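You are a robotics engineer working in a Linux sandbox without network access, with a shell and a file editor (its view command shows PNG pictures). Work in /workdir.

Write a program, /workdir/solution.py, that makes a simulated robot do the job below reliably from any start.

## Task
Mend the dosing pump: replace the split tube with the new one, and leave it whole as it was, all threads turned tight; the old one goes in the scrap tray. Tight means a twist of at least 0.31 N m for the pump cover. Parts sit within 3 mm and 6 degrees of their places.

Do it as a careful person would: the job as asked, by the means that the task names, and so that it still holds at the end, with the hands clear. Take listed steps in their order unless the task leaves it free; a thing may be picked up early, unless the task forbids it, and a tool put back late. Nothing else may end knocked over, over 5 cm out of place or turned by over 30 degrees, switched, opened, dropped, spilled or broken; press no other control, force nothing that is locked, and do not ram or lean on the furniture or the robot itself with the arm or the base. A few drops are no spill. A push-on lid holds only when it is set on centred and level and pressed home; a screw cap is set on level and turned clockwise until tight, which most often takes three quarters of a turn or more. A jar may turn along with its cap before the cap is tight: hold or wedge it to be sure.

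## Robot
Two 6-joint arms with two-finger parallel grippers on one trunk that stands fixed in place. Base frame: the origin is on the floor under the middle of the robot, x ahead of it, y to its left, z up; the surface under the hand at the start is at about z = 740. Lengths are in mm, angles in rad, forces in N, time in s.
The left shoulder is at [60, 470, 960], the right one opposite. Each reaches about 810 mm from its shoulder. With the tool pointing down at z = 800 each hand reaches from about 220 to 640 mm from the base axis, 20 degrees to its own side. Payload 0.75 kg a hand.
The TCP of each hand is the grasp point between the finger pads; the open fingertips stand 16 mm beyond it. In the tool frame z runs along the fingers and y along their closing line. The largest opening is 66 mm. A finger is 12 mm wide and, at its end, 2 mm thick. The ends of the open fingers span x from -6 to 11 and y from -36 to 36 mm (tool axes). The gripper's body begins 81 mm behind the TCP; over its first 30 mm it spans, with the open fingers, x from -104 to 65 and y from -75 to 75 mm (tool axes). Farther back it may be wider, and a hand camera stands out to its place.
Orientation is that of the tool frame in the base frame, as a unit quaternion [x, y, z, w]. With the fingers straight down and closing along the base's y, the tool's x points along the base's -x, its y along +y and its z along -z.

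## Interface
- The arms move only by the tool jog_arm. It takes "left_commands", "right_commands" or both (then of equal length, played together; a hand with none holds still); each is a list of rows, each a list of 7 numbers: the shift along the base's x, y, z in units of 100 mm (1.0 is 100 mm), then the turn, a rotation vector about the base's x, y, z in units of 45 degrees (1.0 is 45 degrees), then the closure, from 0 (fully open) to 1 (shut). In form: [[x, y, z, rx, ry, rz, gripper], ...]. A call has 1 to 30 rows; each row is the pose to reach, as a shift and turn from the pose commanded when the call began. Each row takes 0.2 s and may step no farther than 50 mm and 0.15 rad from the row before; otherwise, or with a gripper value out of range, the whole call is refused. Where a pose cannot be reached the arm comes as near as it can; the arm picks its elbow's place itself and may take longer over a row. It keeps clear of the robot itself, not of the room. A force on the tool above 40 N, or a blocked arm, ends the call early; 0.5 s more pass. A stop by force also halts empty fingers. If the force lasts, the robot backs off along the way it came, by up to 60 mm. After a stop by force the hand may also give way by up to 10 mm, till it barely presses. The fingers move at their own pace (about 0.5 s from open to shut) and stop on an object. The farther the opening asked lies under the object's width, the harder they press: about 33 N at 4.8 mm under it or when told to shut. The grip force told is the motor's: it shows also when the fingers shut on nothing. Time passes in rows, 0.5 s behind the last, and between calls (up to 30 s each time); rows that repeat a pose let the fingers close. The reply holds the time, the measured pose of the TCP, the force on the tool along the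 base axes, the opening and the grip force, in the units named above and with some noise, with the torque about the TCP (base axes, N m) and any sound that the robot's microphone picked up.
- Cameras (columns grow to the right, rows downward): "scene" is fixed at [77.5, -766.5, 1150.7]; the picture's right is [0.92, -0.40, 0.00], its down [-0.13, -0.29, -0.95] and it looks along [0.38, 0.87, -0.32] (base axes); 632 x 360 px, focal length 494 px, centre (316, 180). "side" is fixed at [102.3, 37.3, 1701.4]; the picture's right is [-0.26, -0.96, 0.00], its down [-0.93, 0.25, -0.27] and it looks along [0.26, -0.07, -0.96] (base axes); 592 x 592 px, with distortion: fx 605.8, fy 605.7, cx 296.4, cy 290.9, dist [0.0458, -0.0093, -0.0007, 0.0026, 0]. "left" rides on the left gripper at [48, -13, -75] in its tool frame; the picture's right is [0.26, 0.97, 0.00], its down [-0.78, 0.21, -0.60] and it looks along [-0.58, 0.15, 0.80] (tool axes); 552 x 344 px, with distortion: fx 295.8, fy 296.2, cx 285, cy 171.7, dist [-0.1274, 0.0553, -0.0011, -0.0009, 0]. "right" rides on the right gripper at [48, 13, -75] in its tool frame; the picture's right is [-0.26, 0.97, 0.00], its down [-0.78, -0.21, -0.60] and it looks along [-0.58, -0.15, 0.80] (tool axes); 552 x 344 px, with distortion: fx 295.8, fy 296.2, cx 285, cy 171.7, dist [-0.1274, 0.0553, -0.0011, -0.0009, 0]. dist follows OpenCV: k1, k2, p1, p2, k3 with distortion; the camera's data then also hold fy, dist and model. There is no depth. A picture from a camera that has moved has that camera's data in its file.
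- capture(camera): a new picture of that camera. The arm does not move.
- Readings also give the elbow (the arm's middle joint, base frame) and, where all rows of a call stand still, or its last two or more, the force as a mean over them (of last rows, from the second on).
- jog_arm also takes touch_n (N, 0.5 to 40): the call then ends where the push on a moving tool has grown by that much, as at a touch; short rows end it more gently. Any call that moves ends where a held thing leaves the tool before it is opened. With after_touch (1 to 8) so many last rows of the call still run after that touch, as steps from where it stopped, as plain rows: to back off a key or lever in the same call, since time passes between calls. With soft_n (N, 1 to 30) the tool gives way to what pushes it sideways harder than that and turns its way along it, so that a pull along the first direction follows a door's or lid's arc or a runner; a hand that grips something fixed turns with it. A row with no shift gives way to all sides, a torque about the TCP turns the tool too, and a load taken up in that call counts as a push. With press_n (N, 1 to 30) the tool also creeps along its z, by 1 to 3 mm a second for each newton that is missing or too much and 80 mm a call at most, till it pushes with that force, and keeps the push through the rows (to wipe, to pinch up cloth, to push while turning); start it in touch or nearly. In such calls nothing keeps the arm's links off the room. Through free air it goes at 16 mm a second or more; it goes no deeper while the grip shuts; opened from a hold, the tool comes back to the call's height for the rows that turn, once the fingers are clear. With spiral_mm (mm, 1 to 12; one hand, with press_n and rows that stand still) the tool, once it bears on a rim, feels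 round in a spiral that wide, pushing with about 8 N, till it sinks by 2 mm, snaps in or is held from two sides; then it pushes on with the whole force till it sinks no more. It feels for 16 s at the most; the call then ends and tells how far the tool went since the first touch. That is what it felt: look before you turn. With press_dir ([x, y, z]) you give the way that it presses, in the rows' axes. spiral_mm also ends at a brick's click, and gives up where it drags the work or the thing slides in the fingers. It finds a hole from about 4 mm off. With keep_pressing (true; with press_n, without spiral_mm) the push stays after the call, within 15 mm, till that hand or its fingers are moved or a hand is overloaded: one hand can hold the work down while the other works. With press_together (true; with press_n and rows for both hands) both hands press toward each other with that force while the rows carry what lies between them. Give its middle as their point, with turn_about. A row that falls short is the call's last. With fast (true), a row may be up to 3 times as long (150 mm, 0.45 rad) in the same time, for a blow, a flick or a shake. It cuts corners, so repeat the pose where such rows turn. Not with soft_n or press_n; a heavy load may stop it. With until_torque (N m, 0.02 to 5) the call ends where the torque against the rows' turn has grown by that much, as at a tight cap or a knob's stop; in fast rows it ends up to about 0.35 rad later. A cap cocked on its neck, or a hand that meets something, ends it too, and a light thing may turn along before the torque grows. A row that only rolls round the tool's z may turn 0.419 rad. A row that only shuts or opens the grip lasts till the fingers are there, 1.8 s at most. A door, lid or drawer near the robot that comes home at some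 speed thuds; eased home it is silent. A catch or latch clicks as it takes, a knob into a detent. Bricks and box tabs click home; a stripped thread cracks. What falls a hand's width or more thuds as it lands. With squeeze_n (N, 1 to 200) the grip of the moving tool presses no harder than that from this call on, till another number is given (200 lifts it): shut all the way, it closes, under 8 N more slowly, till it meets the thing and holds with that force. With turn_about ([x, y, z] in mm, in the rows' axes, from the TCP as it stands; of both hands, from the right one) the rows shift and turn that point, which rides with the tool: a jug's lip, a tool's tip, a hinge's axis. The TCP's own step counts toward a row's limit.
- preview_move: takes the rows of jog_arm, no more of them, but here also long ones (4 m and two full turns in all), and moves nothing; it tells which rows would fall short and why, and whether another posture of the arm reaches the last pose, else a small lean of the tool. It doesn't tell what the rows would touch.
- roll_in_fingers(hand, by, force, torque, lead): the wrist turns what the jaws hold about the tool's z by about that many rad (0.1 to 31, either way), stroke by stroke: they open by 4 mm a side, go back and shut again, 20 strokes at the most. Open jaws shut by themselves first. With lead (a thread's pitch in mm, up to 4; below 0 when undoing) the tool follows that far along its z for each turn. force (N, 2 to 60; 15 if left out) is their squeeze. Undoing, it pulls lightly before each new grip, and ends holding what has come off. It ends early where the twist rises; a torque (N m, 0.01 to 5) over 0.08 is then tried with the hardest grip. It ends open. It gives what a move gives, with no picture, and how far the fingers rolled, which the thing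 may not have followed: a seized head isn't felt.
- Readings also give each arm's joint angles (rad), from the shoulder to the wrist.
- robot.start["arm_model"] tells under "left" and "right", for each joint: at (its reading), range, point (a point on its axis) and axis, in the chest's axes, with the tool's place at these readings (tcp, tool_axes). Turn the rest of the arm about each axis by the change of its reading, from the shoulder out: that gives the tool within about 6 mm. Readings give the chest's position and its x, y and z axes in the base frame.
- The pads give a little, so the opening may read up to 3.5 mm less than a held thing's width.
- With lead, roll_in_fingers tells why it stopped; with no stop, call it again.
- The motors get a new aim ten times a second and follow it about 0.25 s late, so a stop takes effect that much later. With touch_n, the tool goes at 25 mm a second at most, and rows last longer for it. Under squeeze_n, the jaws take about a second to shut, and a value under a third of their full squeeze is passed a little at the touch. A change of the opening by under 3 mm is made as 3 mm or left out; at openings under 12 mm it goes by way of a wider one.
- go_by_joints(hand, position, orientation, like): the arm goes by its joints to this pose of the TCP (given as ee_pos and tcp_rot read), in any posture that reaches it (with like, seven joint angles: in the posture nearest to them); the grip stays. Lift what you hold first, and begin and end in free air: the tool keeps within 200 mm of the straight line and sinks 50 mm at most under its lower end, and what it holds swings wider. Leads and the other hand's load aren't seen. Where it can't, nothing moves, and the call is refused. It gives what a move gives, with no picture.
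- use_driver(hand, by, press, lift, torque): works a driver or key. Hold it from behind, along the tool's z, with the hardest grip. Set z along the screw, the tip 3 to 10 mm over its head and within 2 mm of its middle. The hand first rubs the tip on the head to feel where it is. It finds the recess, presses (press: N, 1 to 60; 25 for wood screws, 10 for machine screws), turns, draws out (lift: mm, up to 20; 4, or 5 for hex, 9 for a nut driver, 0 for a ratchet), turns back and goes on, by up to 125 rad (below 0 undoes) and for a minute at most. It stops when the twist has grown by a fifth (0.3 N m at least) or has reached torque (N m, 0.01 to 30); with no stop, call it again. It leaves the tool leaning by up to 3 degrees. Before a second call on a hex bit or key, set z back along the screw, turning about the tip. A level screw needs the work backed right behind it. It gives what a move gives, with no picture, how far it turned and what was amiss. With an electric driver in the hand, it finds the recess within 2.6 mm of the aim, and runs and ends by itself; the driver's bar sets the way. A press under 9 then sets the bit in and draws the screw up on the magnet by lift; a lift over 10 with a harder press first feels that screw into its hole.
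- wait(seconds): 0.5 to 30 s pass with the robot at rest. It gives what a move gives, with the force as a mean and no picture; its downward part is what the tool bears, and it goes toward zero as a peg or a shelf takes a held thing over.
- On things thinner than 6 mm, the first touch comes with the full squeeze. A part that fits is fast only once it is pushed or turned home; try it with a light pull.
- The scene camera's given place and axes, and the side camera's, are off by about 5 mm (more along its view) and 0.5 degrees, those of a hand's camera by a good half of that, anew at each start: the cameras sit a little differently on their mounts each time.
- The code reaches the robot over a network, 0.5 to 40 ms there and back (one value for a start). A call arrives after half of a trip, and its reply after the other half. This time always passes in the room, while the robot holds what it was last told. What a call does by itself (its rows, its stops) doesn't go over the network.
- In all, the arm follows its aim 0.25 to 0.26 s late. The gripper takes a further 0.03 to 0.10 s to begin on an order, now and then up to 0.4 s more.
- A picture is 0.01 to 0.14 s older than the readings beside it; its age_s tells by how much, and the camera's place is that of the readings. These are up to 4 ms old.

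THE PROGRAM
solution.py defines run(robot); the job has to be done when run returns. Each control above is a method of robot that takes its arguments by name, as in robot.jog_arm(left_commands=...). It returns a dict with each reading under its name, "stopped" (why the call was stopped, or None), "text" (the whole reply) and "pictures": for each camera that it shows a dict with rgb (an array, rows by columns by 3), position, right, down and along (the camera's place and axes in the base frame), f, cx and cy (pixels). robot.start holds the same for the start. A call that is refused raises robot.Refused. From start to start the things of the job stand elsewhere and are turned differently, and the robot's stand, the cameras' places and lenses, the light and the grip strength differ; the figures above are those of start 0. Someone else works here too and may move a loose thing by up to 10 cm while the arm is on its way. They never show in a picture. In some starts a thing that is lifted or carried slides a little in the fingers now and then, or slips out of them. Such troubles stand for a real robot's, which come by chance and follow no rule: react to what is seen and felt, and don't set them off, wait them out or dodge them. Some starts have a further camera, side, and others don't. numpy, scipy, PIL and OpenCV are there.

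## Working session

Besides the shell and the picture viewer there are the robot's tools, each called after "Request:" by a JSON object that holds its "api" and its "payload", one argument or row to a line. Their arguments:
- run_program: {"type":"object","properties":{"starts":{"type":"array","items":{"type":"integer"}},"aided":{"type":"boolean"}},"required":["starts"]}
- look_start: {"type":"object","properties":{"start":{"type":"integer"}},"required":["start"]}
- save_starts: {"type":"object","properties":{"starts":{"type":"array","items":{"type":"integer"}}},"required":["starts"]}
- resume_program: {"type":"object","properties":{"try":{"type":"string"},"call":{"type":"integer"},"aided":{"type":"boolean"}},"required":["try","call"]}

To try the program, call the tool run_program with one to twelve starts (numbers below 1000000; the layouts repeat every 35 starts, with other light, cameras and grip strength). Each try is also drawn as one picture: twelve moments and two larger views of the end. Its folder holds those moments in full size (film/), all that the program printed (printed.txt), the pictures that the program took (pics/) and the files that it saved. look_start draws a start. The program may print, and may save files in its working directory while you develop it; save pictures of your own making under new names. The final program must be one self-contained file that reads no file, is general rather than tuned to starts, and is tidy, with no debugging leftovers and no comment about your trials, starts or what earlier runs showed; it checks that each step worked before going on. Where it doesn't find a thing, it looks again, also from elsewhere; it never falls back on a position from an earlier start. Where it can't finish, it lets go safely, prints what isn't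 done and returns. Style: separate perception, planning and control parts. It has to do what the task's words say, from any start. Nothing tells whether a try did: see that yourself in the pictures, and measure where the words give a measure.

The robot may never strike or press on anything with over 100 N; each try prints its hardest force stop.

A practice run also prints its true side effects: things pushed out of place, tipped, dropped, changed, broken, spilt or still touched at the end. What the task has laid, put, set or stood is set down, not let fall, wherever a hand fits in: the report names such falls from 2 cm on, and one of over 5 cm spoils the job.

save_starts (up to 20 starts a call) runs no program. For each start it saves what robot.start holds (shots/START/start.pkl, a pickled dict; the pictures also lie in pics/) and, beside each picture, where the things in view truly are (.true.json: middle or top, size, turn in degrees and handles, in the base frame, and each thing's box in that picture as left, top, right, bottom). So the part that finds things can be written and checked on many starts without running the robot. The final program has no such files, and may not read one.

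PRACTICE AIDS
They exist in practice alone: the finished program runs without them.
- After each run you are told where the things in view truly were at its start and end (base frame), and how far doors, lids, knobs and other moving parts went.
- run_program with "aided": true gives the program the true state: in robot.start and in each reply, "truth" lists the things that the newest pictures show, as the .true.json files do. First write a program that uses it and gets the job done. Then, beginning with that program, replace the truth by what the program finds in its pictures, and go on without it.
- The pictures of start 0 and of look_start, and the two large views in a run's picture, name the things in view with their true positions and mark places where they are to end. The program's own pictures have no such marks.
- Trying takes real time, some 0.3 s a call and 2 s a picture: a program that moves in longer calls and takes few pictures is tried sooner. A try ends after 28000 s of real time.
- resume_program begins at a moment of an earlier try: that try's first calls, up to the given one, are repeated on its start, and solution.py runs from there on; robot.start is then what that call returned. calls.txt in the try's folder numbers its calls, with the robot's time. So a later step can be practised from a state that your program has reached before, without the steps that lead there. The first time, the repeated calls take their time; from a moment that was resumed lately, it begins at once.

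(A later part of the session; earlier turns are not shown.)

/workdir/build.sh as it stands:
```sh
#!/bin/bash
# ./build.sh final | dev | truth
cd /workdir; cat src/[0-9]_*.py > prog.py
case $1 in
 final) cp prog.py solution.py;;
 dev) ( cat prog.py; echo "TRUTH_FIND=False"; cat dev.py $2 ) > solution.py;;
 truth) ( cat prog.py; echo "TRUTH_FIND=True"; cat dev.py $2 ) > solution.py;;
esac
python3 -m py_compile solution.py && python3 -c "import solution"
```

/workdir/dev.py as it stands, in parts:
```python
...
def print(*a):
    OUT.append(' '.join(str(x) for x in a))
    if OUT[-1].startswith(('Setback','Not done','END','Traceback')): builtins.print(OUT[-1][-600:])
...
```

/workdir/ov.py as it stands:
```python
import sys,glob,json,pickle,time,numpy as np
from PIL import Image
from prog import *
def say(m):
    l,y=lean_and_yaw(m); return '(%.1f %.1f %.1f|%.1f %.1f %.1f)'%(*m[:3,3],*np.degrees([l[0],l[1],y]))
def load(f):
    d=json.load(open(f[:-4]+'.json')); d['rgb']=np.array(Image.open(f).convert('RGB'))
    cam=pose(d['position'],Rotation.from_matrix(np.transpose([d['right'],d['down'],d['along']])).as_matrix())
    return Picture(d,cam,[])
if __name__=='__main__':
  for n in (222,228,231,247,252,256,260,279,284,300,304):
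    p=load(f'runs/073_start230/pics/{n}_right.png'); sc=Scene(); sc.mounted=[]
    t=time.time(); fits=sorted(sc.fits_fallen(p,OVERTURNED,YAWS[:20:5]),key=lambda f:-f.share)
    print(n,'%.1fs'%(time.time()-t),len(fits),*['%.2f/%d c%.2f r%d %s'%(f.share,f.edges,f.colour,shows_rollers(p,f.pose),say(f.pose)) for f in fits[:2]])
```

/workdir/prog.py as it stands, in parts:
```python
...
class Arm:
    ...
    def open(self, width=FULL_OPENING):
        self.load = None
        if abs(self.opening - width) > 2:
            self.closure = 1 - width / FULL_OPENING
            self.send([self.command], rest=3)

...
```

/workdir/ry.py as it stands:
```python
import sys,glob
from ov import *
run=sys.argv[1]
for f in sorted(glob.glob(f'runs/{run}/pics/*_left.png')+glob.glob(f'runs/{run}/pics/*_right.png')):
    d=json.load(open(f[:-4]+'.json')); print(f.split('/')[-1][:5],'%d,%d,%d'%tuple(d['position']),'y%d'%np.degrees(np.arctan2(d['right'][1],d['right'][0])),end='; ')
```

```bash
cd /workdir && ./build.sh final && cmp solution.py final_v10.py; for s in 266 273 274 275 277; do echo == $s; python3 ry.py 090_start$s | fold -w 4000; echo; done
```

```text
== 266
000_l 267,147,1103 y104; 000_r 283,-106,1102 y75; 003_l 281,-11,1073 y104; 006_l 280,80,1055 y104; 010_r 282,-71,1051 y74; 012_r 281,-106,1073 y75; 014_r 219,-110,1074 y74; 018_l 180,103,1073 y105; 022_r 217,-346,1114 y75; 024_r 178,-265,1111 y74; 028_l 219,347,1116 y105; 030_l 179,265,1114 y104; 034_l 384,70,1003 y19; 040_l 384,53,965 y19; 058_l 360,66,1004 y40; 063_l 371,45,970 y38; 079_l 456,49,1005 y-48; 084_l 441,39,971 y-48; 093_l 359,37,965 y54; 102_l 295,362,906 y15; 113_l 217,352,1117 y105; 115_l 179,272,1115 y105; 118_l 403,-44,993 y-177; 123_l 407,-28,954 y-179; 138_l 392,-33,951 y-177; 146_l 392,427,901 y15;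 156_r 221,-109,1071 y74; 160_r 337,77,965 y-9; 164_r 340,38,941 y-12; 172_r 372,-100,956 y-18; 183_r 360,-97,958 y-18; 190_l 314,70,971 y20; 194_l 294,244,915 y12; 199_l 291,211,872 y12; 207_l 315,44,952 y20; 211_l 316,42,944 y21; 216_l 315,33,930 y18; 221_l 316,25,920 y17; 227_l 318,30,927 y18; 234_l 315,38,910 y20; 236_l 315,38,910 y20; 241_l 312,61,977 y20; 247_l 405,-44,994 y-178; 253_l 386,440,924 y15; 257_l 384,422,880 y13; 265_l 404,-49,993 y-177; 270_l 384,441,924 y12; 273_l 386,464,1024 y12; 277_l 298,458,933 y47; 282_l 302,447,885 y46; 296_l 422,-11,980 y-142; 298_l 422,-11,967 y-142; 302_l 423,-10,956 y-142; 305_l 423,-9,934 y-141; 314_l 425,-10,931 y-141; 319_l 427,-9,1002 y-141; 325_r 425,36,999 y-26; 329_r 422,37,1000 y-21; 332_r 416,28,950 y-19; 337_r 416,34,929 y-19; 338_r 416,34,929 y-19; 340_r 419,33,929 y-24; 345_r 421,40,1000 y-24; 346_r 421,40,1000 y-24; 351_l 417,-47,1015 y-159; 355_l 317,253,928 y-165; 359_l 329,275,886 y-165; 368_l 420,-37,996 y-159; 370_l 421,-38,985 y-159; 374_l 419,-38,961 y-162; 377_l 418,-38,956 y-162; 383_l 394,-54,1031 y173; 385_l 382,-58,1018 y174; 390_l 397,-44,976 y173; 406_l 332,22,1012 y80; 412_l 354,12,972 y81; 425_l 380,50,943 y27; 427_l 382,51,943 y24; 429_l 384,52,943 y21; 431_l 387,53,943 y18; 438_l 382,75,1010 y20; 
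== 273
000_l 266,148,1162 y104; 000_r 281,-111,1093 y75; 004_l 281,-12,1073 y104; 006_l 363,145,1054 y104; 010_r 376,-30,1048 y74; 013_r 280,-104,1073 y74; 015_r 324,-64,1073 y75; 019_l 374,225,1076 y105; 023_r 317,-301,1114 y75; 025_r 277,-220,1116 y75; 029_l 313,386,1115 y105; 031_l 271,310,1119 y104; 035_l 485,125,988 y-2; 040_l 486,110,963 y-1; 058_l 429,111,1011 y49; 063_l 448,94,967 y48; 075_l 514,17,974 y-146; 084_l 396,406,910 y16; 095_l 312,398,1120 y104; 097_l 272,320,1121 y105; 101_l 505,31,999 y-163; 104_l 505,40,955 y-162; 120_l 490,38,956 y-163; 129_l 483,469,913 y15; 140_r 323,-62,1073 y74; 144_r 443,81,979 y-29; 147_r 433,71,948 y-36; 156_r 467,-89,977 y-18; 167_r 458,-89,974 y-17; 174_l 430,148,973 y0; 178_l 393,292,916 y14; 182_l 391,267,869 y14; 188_l 423,126,953 y0; 190_l 423,126,942 y0; 196_l 421,115,927 y-1; 201_l 423,120,923 y-1; 207_l 424,129,905 y0; 210_l 424,129,905 y0; 212_l 423,129,905 y0; 218_l 427,154,969 y0; 224_l 508,33,1005 y-163; 230_l 482,470,932 y17; 234_l 487,458,888 y20; 246_l 505,28,981 y-163; 248_l 505,30,966 y-163; 252_l 507,31,953 y-162; 255_l 507,33,932 y-162; 266_l 507,30,928 y-163; 270_l 506,29,928 y-166; 276_l 506,31,997 y-166; 277_l 506,31,997 y-166; 280_l 503,42,1033 y177; 284_l 392,378,943 y15; 289_l 395,372,895 y15; 295_l 504,43,1031 y176; 300_l 395,378,941 y15; 303_l 395,374,1042 y15; 306_l 494,385,940 y15; 309_l 490,379,892 y16; 319_l 503,34,1002 y177; 322_l 502,36,988 y177; 325_l 501,36,969 y174; 327_l 501,36,962 y173; 335_l 500,43,1030 y166; 337_l 455,-1,1023 y169; 341_l 476,12,976 y169; 358_l 412,68,1008 y90; 362_l 434,60,970 y90; 372_l 485,107,940 y4; 374_l 488,107,939 y1; 376_l 490,107,940 y-1; 378_l 492,107,940 y-3; 380_l 495,106,939 y-6; 388_l 490,133,1011 y-1; 
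== 274
000_l 220,95,1137 y104; 000_r 333,-153,1057 y75; 004_r 279,10,1074 y75; 006_r 371,-65,1052 y74; 010_l 375,129,1050 y104; 013_l 337,127,1147 y104; 017_r 278,-115,1068 y75; 019_r 356,-101,1071 y75; 023_l 284,232,1067 y104; 027_r 344,-316,1110 y75; 029_r 308,-239,1112 y75; 033_l 351,391,1108 y104; 035_l 309,310,1114 y104; 039_l 466,121,999 y12; 045_l 468,100,961 y13; 065_l 425,106,1002 y47; 069_l 444,85,965 y46; 079_l 519,16,967 y-132; 088_l 410,362,911 y13; 099_l 344,385,1115 y104; 101_l 308,308,1118 y104; 105_l 511,20,995 y-149; 109_l 504,32,949 y-151; 125_l 489,21,951 y-150; 135_l 402,458,917 y12; 146_r 352,-100,1071 y74; 149_r 425,53,979 y-15; 155_r 431,50,929 y-11; 167_r 490,-119,960 y-12; 178_r 484,-118,967 y-12; 185_l 428,-20,975 y-166; 189_l 414,111,912 y-167; 195_l 420,134,868 y-167; 201_l 429,-1,948 y-167; 204_l 428,-2,938 y-166; 209_l 429,8,925 y-165; 216_l 427,-2,907 y-166; 219_l 427,-2,907 y-166; 225_l 430,-22,972 y-166; 229_l 507,23,993 y-149; 235_l 400,454,933 y14; 239_l 400,444,890 y15; 247_l 507,21,995 y-150; 252_l 396,453,937 y15; 257_l 471,427,939 y9; 260_l 479,433,887 y13; 272_l 507,20,976 y-149; 275_l 504,25,954 y-149; 280_l 505,24,948 y-149; 282_l 505,24,948 y-149; 285_l 505,25,925 y-149; 294_l 505,22,923 y-149; 298_l 505,21,922 y-152; 303_l 503,22,990 y-151; 308_l 507,20,1001 y-149; 312_l 506,21,1000 y-145; 317_l 503,31,949 y-146; 323_l 506,23,927 y-145; 324_l 506,23,927 y-145; 326_l 506,22,927 y-149; 332_l 509,19,1002 y-149; 333_l 509,19,1002 y-149; 336_l 502,29,1028 y-167; 340_l 413,334,945 y11; 343_l 408,332,898 y12; 356_l 502,29,1024 y-168; 361_l 403,340,1009 y13; 365_l 401,352,943 y16; 370_l 401,345,896 y16; 380_l 501,22,995 y-167; 383_l 500,27,985 y-168; 386_l 499,25,962 y-171; 388_l 499,23,959 y-171; 393_l 499,29,960 y-171; 398_l 497,26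,962 y-172; 400_l 498,26,962 y-171; 402_l 498,26,957 y-171; 411_l 493,31,1013 y167; 414_l 451,-12,1036 y169; 418_l 471,0,967 y168; 436_l 410,64,1001 y87; 441_l 432,51,961 y87; 451_l 485,95,937 y0; 457_l 481,124,1007 y0; 461_l 485,125,1013 y1; 465_l 480,99,964 y0; 480_l 424,102,1000 y48; 486_l 445,83,962 y47; 497_l 510,7,968 y-146; 501_l 502,10,986 y-166; 504_l 499,7,978 y-167; 509_l 498,5,953 y-170; 515_l 499,7,960 y-170; 520_l 498,4,957 y-170; 523_l 499,5,953 y-170; 529_l 488,-2,1022 y-169; 531_l 473,-15,1024 y-169; 537_l 491,-3,969 y-170; 557_l 412,66,999 y87; 562_l 433,50,961 y88; 574_l 471,94,937 y18; 576_l 474,95,937 y16; 578_l 476,95,937 y13; 580_l 478,96,937 y10; 587_l 463,119,1007 y13; 
== 275
000_l 236,43,1141 y104; 000_r 267,-145,1107 y75; 004_r 282,13,1074 y75; 006_r 320,-128,1049 y75; 010_l 325,26,1051 y104; 014_r 277,-225,1074 y74; 016_r 283,-185,1076 y74; 020_l 282,110,1070 y105; 023_l 280,289,1116 y104; 025_l 242,211,1111 y104; 029_r 281,-398,1115 y75; 031_r 239,-320,1118 y74; 035_r 450,16,1009 y-15; 039_r 455,-7,967 y-15; 056_r 366,-70,1011 y95; 061_r 391,-58,973 y94; 071_r 458,-105,968 y-161; 078_r 341,-426,905 y164; 089_r 280,-402,1116 y75; 092_r 236,-323,1117 y74; 095_r 473,-1,988 y-33; 101_r 466,-20,946 y-32; 117_r 452,-18,947 y-33; 126_r 332,-523,900 y164; 136_r 285,-188,1075 y75; 140_r 384,21,974 y-15; 144_r 386,-2,931 y-15; 152_r 421,-179,955 y-12; 163_r 412,-186,959 y-12; 169_l 388,-78,985 y-166; 173_l 352,51,931 y-163; 177_l 351,61,878 y-164; 183_l 385,-74,989 y-166; 188_l 351,53,928 y-164; 191_l 355,46,1026 y-163; 194_l 386,31,927 y-163; 197_l 385,40,880 y-163; 206_l 382,-75,963 y-167; 209_l 384,-72,950 y-167; 214_l 386,-60,934 y-165; 221_l 383,-73,918 y-167; 224_l 384,-73,918 y-167; 230_l 385,-74,990 y-167; 235_r 473,4,987 y-33; 241_r 327,-537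,916 y162; 245_r 325,-516,879 y162; 259_r 468,-15,975 y-33; 261_r 466,-17,958 y-32; 263_r 467,-16,946 y-32; 266_r 467,-16,925 y-32; 277_r 468,-16,922 y-32; 281_r 466,-14,922 y-29; 286_r 472,1,986 y-29; 290_r 475,1,986 y-33; 295_r 477,-3,992 y-37; 298_r 473,-23,948 y-40; 304_r 471,-19,923 y-37; 305_r 471,-19,923 y-37; 307_r 466,-16,923 y-31; 313_r 472,2,995 y-30; 314_r 472,2,996 y-30; 317_r 457,-3,1017 y-14; 321_r 366,-329,937 y-16; 325_r 365,-343,889 y-17; 337_r 456,-19,1002 y-15; 339_r 456,-19,987 y-15; 344_r 457,-19,963 y-18; 346_r 458,-19,956 y-18; 354_r 473,-14,1027 y-41; 357_r 394,-115,1011 y138; 362_r 407,-92,972 y137; 382_r 406,-121,1011 y150; 388_r 418,-99,970 y150; 398_r 462,-5,944 y-23; 404_r 460,14,1016 y-23; 
== 277
000_l 212,113,1158 y104; 000_r 224,-81,1128 y75; 004_l 281,-12,1073 y104; 006_l 304,75,1052 y104; 010_r 318,-70,1053 y75; 012_r 277,-108,1073 y74; 015_r 237,-136,1073 y74; 019_l 275,100,1076 y105; 022_r 232,-345,1116 y75; 025_r 195,-266,1112 y74; 028_l 236,343,1117 y104; 031_l 196,263,1115 y105; 035_l 422,77,1002 y13; 041_l 419,60,952 y14; 064_l 381,65,1018 y42; 068_l 396,48,970 y41; 086_l 488,61,1016 y-54; 092_l 472,40,962 y-54; 102_l 394,43,961 y49; 110_l 298,327,905 y17; 121_l 236,352,1117 y105; 123_l 197,276,1116 y105; 127_l 458,-20,1001 y-146; 131_l 456,-8,957 y-146; 146_l 441,-13,956 y-146; 154_l 292,417,909 y16; 165_r 241,-135,1074 y75; 168_r 377,62,981 y-14; 173_r 344,53,981 y-16; 176_r 356,37,937 y-16; 184_r 383,-141,961 y-13; 195_r 375,-137,961 y-12; 202_l 376,-51,977 y-164; 206_l 301,74,921 y-160; 209_l 301,95,875 y-160; 216_l 376,-37,958 y-164; 219_l 377,-33,948 y-164; 222_l 380,-22,932 y-162; 228_l 376,-34,913 y-163; 230_l 376,-34,913 y-163; 235_l 377,-36,913 y-163; 240_l 381,-56,983 y-163; 244_l 459,-21,1000 y-147; 250_l 290,421,925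 y15; 254_l 289,407,884 y16; 266_l 458,-13,977 y-146; 268_l 457,-12,962 y-143; 274_l 458,-13,954 y-144; 277_l 458,-10,952 y-143; 280_l 458,-10,934 y-146; 290_l 458,-14,930 y-147; 294_l 458,-15,930 y-149; 299_l 459,-20,1003 y-150; 303_l 460,-19,1000 y-147; 308_l 460,-18,1001 y-143; 312_l 455,-6,956 y-143; 316_l 461,-11,930 y-140; 317_l 461,-11,930 y-140; 319_l 460,-12,930 y-142; 324_l 464,-20,1005 y-142; 325_l 464,-20,1005 y-142; 329_l 447,-29,1033 y-165; 332_l 326,248,941 y-163; 336_l 336,260,893 y-163; 341_l 449,-26,1027 y-165; 345_l 336,246,940 y-164; 348_l 334,228,1038 y-165; 350_l 252,228,1042 y-165; 352_l 176,219,1076 y105; 355_l 418,267,933 y-166; 358_l 414,284,895 y-167; 367_l 449,-20,1004 y-165; 370_l 449,-19,991 y-164; 375_l 448,-20,964 y-167; 377_l 447,-20,968 y-168; 379_l 447,-20,963 y-168; 386_l 430,-26,1035 y166; 388_l 399,-49,1019 y167; 394_l 423,-38,966 y167; 415_l 362,26,1009 y83; 421_l 382,16,969 y83; 431_l 417,57,941 y21; 433_l 419,57,941 y18; 435_l 421,58,941 y15; 437_l 424,59,940 y12; 439_l 426,60,940 y9; 449_l 420,84,1006 y15; 
```

```bash
cd /workdir && for s in 281 279; do echo == $s; python3 ry.py 090_start$s | fold -w 4000; echo; done
```

```text
== 281
000_l 212,114,1147 y104; 000_r 256,-165,1179 y75; 003_r 280,11,1072 y75; 006_r 336,-85,1054 y74; 010_l 318,74,1053 y105; 012_l 277,73,1145 y104; 015_l 325,59,1058 y107; 019_r 286,-105,1069 y75; 021_r 261,-124,1074 y75; 025_l 277,96,1078 y105; 029_r 253,-345,1112 y75; 031_r 215,-264,1111 y75; 035_l 251,339,1116 y105; 037_l 210,259,1116 y105; 041_l 430,73,1001 y14; 047_l 427,42,957 y14; 067_l 388,53,999 y43; 071_l 404,33,966 y42; 090_l 500,47,1027 y-54; 096_l 486,24,973 y-54; 109_l 399,29,956 y48; 117_l 276,277,897 y107; 128_r 254,-359,1112 y75; 130_r 217,-277,1111 y75; 134_r 479,21,992 y-31; 138_r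 461,2,953 y-33; 152_r 445,9,956 y-33; 162_r 328,-339,908 y167; 172_r 261,-121,1072 y75; 176_r 386,51,967 y-16; 179_r 385,27,935 y-15; 187_r 399,-120,956 y-13; 198_r 396,-126,961 y-14; 204_l 372,-70,991 y-166; 209_l 345,94,928 y-157; 212_l 345,109,880 y-158; 221_l 390,-53,965 y-163; 223_l 390,-54,956 y-163; 227_l 393,-42,940 y-161; 233_l 389,-54,921 y-163; 235_l 389,-54,921 y-163; 241_l 393,-66,1000 y-163; 247_r 476,23,996 y-31; 252_r 324,-344,930 y164; 258_r 324,-330,884 y164; 273_r 464,13,978 y-34; 276_r 463,7,960 y-34; 281_r 465,7,950 y-34; 284_r 464,7,932 y-34; 292_r 463,11,930 y-34; 297_r 465,12,999 y-34; 298_r 465,12,999 y-34; 302_l 442,-54,1032 y-168; 307_l 382,314,936 y-72; 312_l 370,305,893 y-71; 326_l 463,-50,1001 y-164; 329_l 466,-50,987 y-164; 334_l 465,-50,968 y-167; 339_l 465,-50,975 y-167; 345_l 466,-51,970 y-167; 347_l 465,-52,969 y-167; 352_l 465,-50,968 y-167; 357_l 465,-51,971 y-167; 359_l 466,-50,970 y-167; 362_l 464,-49,967 y-166; 369_l 453,-48,1052 y-174; 373_r 462,31,1023 y-22; 378_r 459,31,971 y-26; 387_r 460,31,971 y-26; 391_r 451,31,991 y-14; 394_r 456,21,996 y-15; 397_r 457,21,962 y-18; 399_r 458,21,957 y-18; 404_r 456,20,965 y-19; 409_r 459,20,962 y-19; 415_r 458,18,958 y-19; 417_r 458,19,955 y-19; 425_r 472,27,1026 y-36; 428_r 403,-81,1007 y143; 434_r 413,-59,969 y143; 455_r 416,-87,1004 y153; 459_r 422,-64,967 y153; 466_r 463,30,945 y-24; 475_r 452,35,1016 y-25; 
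== 279
000_l 270,142,1098 y104; 000_r 279,-116,1095 y75; 003_l 281,-13,1074 y104; 006_l 319,60,1053 y105; 010_r 313,-99,1051 y75; 012_r 284,-108,1070 y74; 014_r 217,-116,1070 y74; 018_l 280,108,1070 y104; 021_l 221,332,1119 y104; 023_l 179,251,1111 y105; 027_r 217,-364,1112 y75; 029_r 179,-282,1108 y75; 032_r 442,38,1009 y-20; 038_r 453,30,960 y-20; 057_r 361,-23,1007 y90; 063_r 387,-19,964 y88; 073_r 447,-63,960 y-166; 080_r 291,-360,906 y165; 091_r 217,-360,1114 y75; 094_r 178,-280,1108 y74; 098_r 463,17,990 y-37; 102_r 457,4,948 y-36; 116_r 444,11,947 y-37; 125_r 391,-327,911 y166; 135_r 224,-120,1075 y75; 139_r 386,57,980 y-20; 143_r 355,58,975 y-21; 148_r 361,35,930 y-20; 158_r 368,-110,959 y-16; 169_r 364,-112,959 y-17; 175_l 373,-62,978 y-170; 179_l 306,93,914 y-167; 185_l 305,112,872 y-168; 194_l 375,-53,956 y-170; 198_l 370,-55,941 y-171; 201_l 375,-42,929 y-169; 208_l 371,-53,910 y-171; 211_l 371,-53,910 y-171; 215_l 372,-54,910 y-171; 223_l 378,-75,981 y-169; 229_r 460,7,993 y-38; 235_r 387,-332,929 y159; 239_r 391,-319,888 y160; 252_r 462,12,976 y-38; 255_r 459,8,955 y-37; 260_r 459,7,945 y-37; 266_r 462,8,951 y-37; 271_r 459,9,947 y-37; 275_r 459,7,925 y-36; 284_r 461,9,923 y-36; 288_r 460,11,922 y-34; 293_r 462,15,989 y-34; 294_r 462,15,989 y-34; 297_r 452,27,1022 y-20; 301_r 311,-278,933 y-13; 305_r 313,-287,889 y-14; 317_r 452,18,997 y-19; 319_r 453,17,987 y-20; 324_r 454,17,961 y-23; 327_r 454,15,960 y-23; 329_r 454,14,955 y-23; 336_r 466,14,1026 y-37; 340_r 395,-76,1010 y141; 345_r 403,-55,966 y141; 359_r 405,-82,1008 y154; 364_r 413,-61,966 y154; 381_r 410,-87,1005 y154; 385_r 415,-61,965 y155; 393_r 410,-57,939 y149; 402_r 448,38,1008 y-27; 406_r 449,35,1017 y-27; 411_r 458,29,962 y-28; 428_r 364,-18,997 y83; 431_r 383,-10,967 y83; 442_r 443,-67,963 y-172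; 443_r 443,-67,963 y-172; 447_r 417,-66,986 y159; 449_r 418,-64,975 y159; 454_r 417,-62,949 y155; 459_r 416,-62,952 y155; 464_r 416,-61,954 y155; 466_r 417,-62,944 y155; 473_r 382,-70,1008 y132; 476_r 384,-71,1008 y132; 481_r 397,-49,966 y132; 499_r 410,-88,1007 y154; 504_r 414,-60,964 y154; 522_r 414,-89,999 y154; 527_r 423,-67,965 y162; 537_r 420,-64,940 y158; 539_r 418,-63,940 y156; 541_r 416,-62,940 y152; 543_r 414,-61,940 y150; 545_r 412,-60,940 y147; 553_r 447,38,997 y-23; 
```

View /workdir/runs/090_start281/film.png

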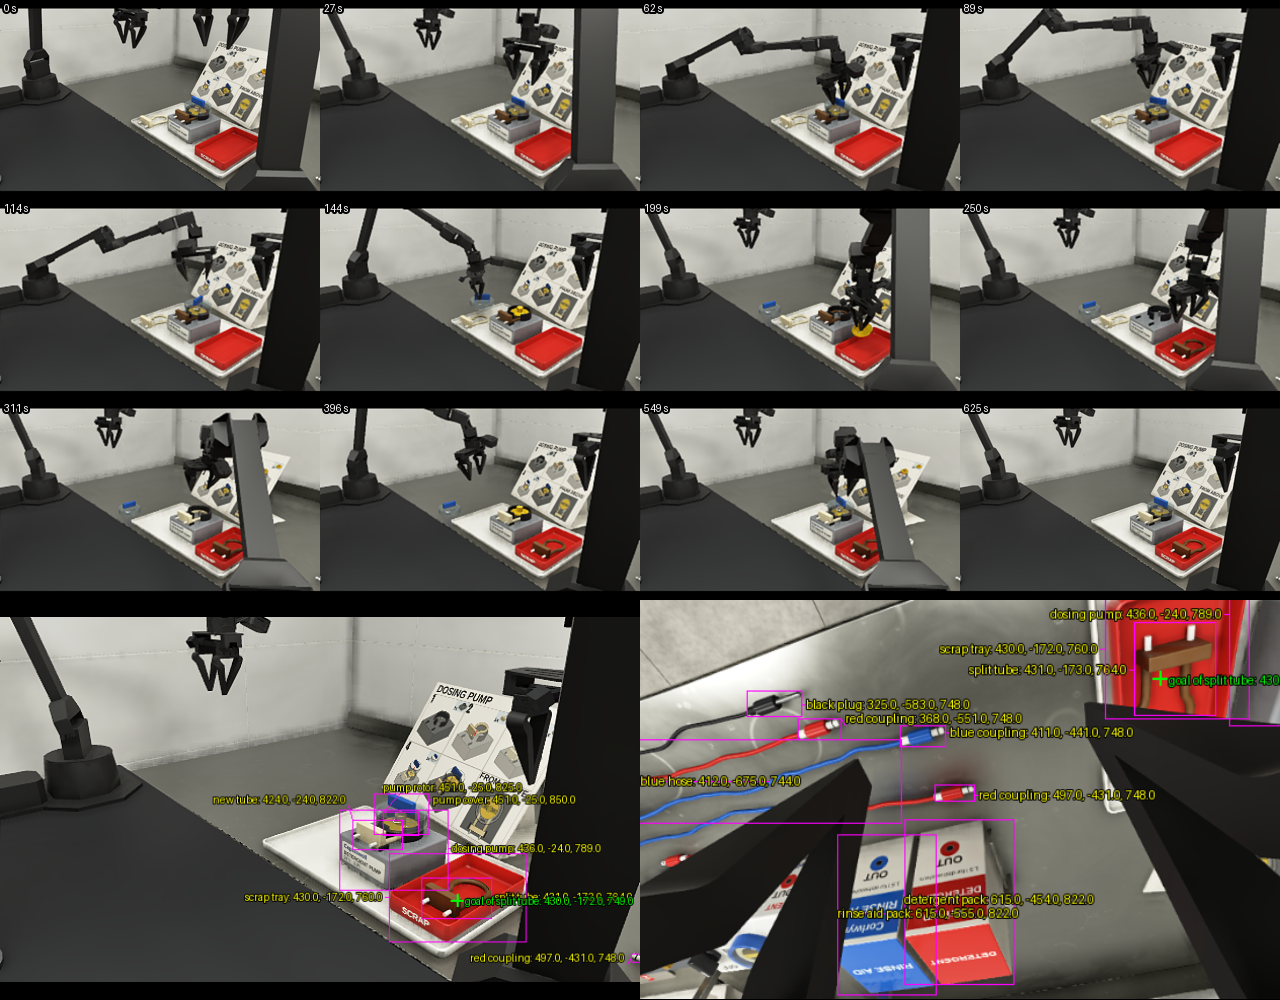

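```bash
cd /workdir && cat > tm.py <<'E'
import pickle,glob,numpy as np,sys
np.set_printoptions(suppress=True,precision=1)
def rel(T,n):
    p,t=T.get('dosing pump'),T.get(n)
    if not(p and t): return None
    a=np.radians(p['yaw']); d=np.subtract(t['centre'],p['centre'])
    return np.array([d[0]*np.cos(a)+d[1]*np.sin(a),-d[0]*np.sin(a)+d[1]*np.cos(a),d[2]])
A={k:[] for k in ('old0','old_later','new_alone','new_rotor','new_end')}
for f in sorted(glob.glob('runs/0[6-9]*/log.pkl')):
    try: L=pickle.load(open(f,'rb'))['log']
    except Exception as e: continue
    B={k:[] for k in A}
    for i,l in enumerate(L):
        m=l['mounted']; T=l['truth']
        o,n=rel(T,'split tube'),rel(T,'new tube')
        if o is not None and 'split tube' in m and 'rotor' in m and abs(o[2]-33)<2: B['old0' if i<3 else 'old_later'].append(o)
        if n is not None and 'new tube' in m and not l['load']:
            B['new_end' if 'cover' in m else 'new_rotor' if 'rotor' in m else 'new_alone'].append(n)
    for k in A:
        if B[k]: A[k].append(B[k][0] if k=='new_alone' else B[k][-1])
for k,v in A.items():
    v=np.array(v); print(k,len(v),v.mean(0),v.std(0),np.percentile(v[:,1],[0,5,50,95,100]))
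E
python3 tm.py; python3 - <<'E'
import pickle
L=pickle.load(open('/workdir/runs/091_start273/log.pkl','rb'))['log']
print(L[3]['mounted']); print(L[3]['truth']['split tube']); print(L[-1]['truth']['new tube']); print(L[-1]['truth']['pump cover']);print(L[-1]['truth']['dosing pump'])
E
cat start0/pics/000_side.json | head -50; ls start0 start0/pics; ls shots | head
```

```text
old0 34 [ -0.1 -12.2  33. ] [0.4 0.5 0. ] [-13.  -13.  -12.  -11.5 -11. ]
old_later 33 [ -0.  -11.6  33. ] [0.6 0.8 0. ] [-13.  -13.  -12.  -10.3 -10. ]
new_alone 20 [ -0.  -11.9  33. ] [1. 1. 0.] [-13.  -13.  -12.  -10.1 -10. ]
new_rotor 22 [ -0.2 -10.5  33. ] [0.4 0.4 0. ] [-11.  -11.  -10.4 -10.  -10. ]
new_end 21 [  0.1 -10.3  33. ] [0.4 0.5 0. ] [-11.1 -11.  -10.   -9.8  -9.5]
['split tube', 'rotor', 'cover']
{'name': 'split tube', 'centre': [460.0, 56.0, 822.0], 'size': [76.0, 129.0, 34.0], 'yaw': -107.0, 'tilt': 0, 'foot_top_z': [805.0, 839.0]}
{'name': 'new tube', 'centre': [463.0, 53.0, 822.0], 'size': [76.0, 129.0, 34.0], 'yaw': -107.0, 'tilt': 0, 'foot_top_z': [805.0, 839.0]}
{'name': 'pump cover', 'centre': [487.0, 46.0, 850.0], 'size': [95.0, 93.0, 47.0], 'yaw': -105.0, 'tilt': 0, 'foot_top_z': [826.0, 873.0]}
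{'name': 'dosing pump', 'centre': [472.0, 50.0, 789.0], 'size': [130.0, 145.0, 88.0], 'yaw': -107.0, 'tilt': 0, 'foot_top_z': [745.0, 833.0]}
{"position": [102.3, 37.3, 1701.4], "right": [-0.2627, -0.9649, 0.0], "down": [-0.9288, 0.2529, -0.2711], "along": [0.2615, -0.0712, -0.9626], "f": 605.8, "cx": 296.4, "cy": 290.9, "fy": 605.7, "dist": [0.0458, -0.0093, -0.0007, 0.0026, 0], "model": "radial", "age_s": 0.023}start0:
pics

start0/pics:
000_left.json
000_left.png
000_right.json
000_right.png
000_scene.json
000_scene.png
000_side.json
000_side.png
0
1
10
11
113
118
12
13
14
15
```

```bash
cd /workdir && cmp solution.py final_v10.py && echo same
```

```text
same
```

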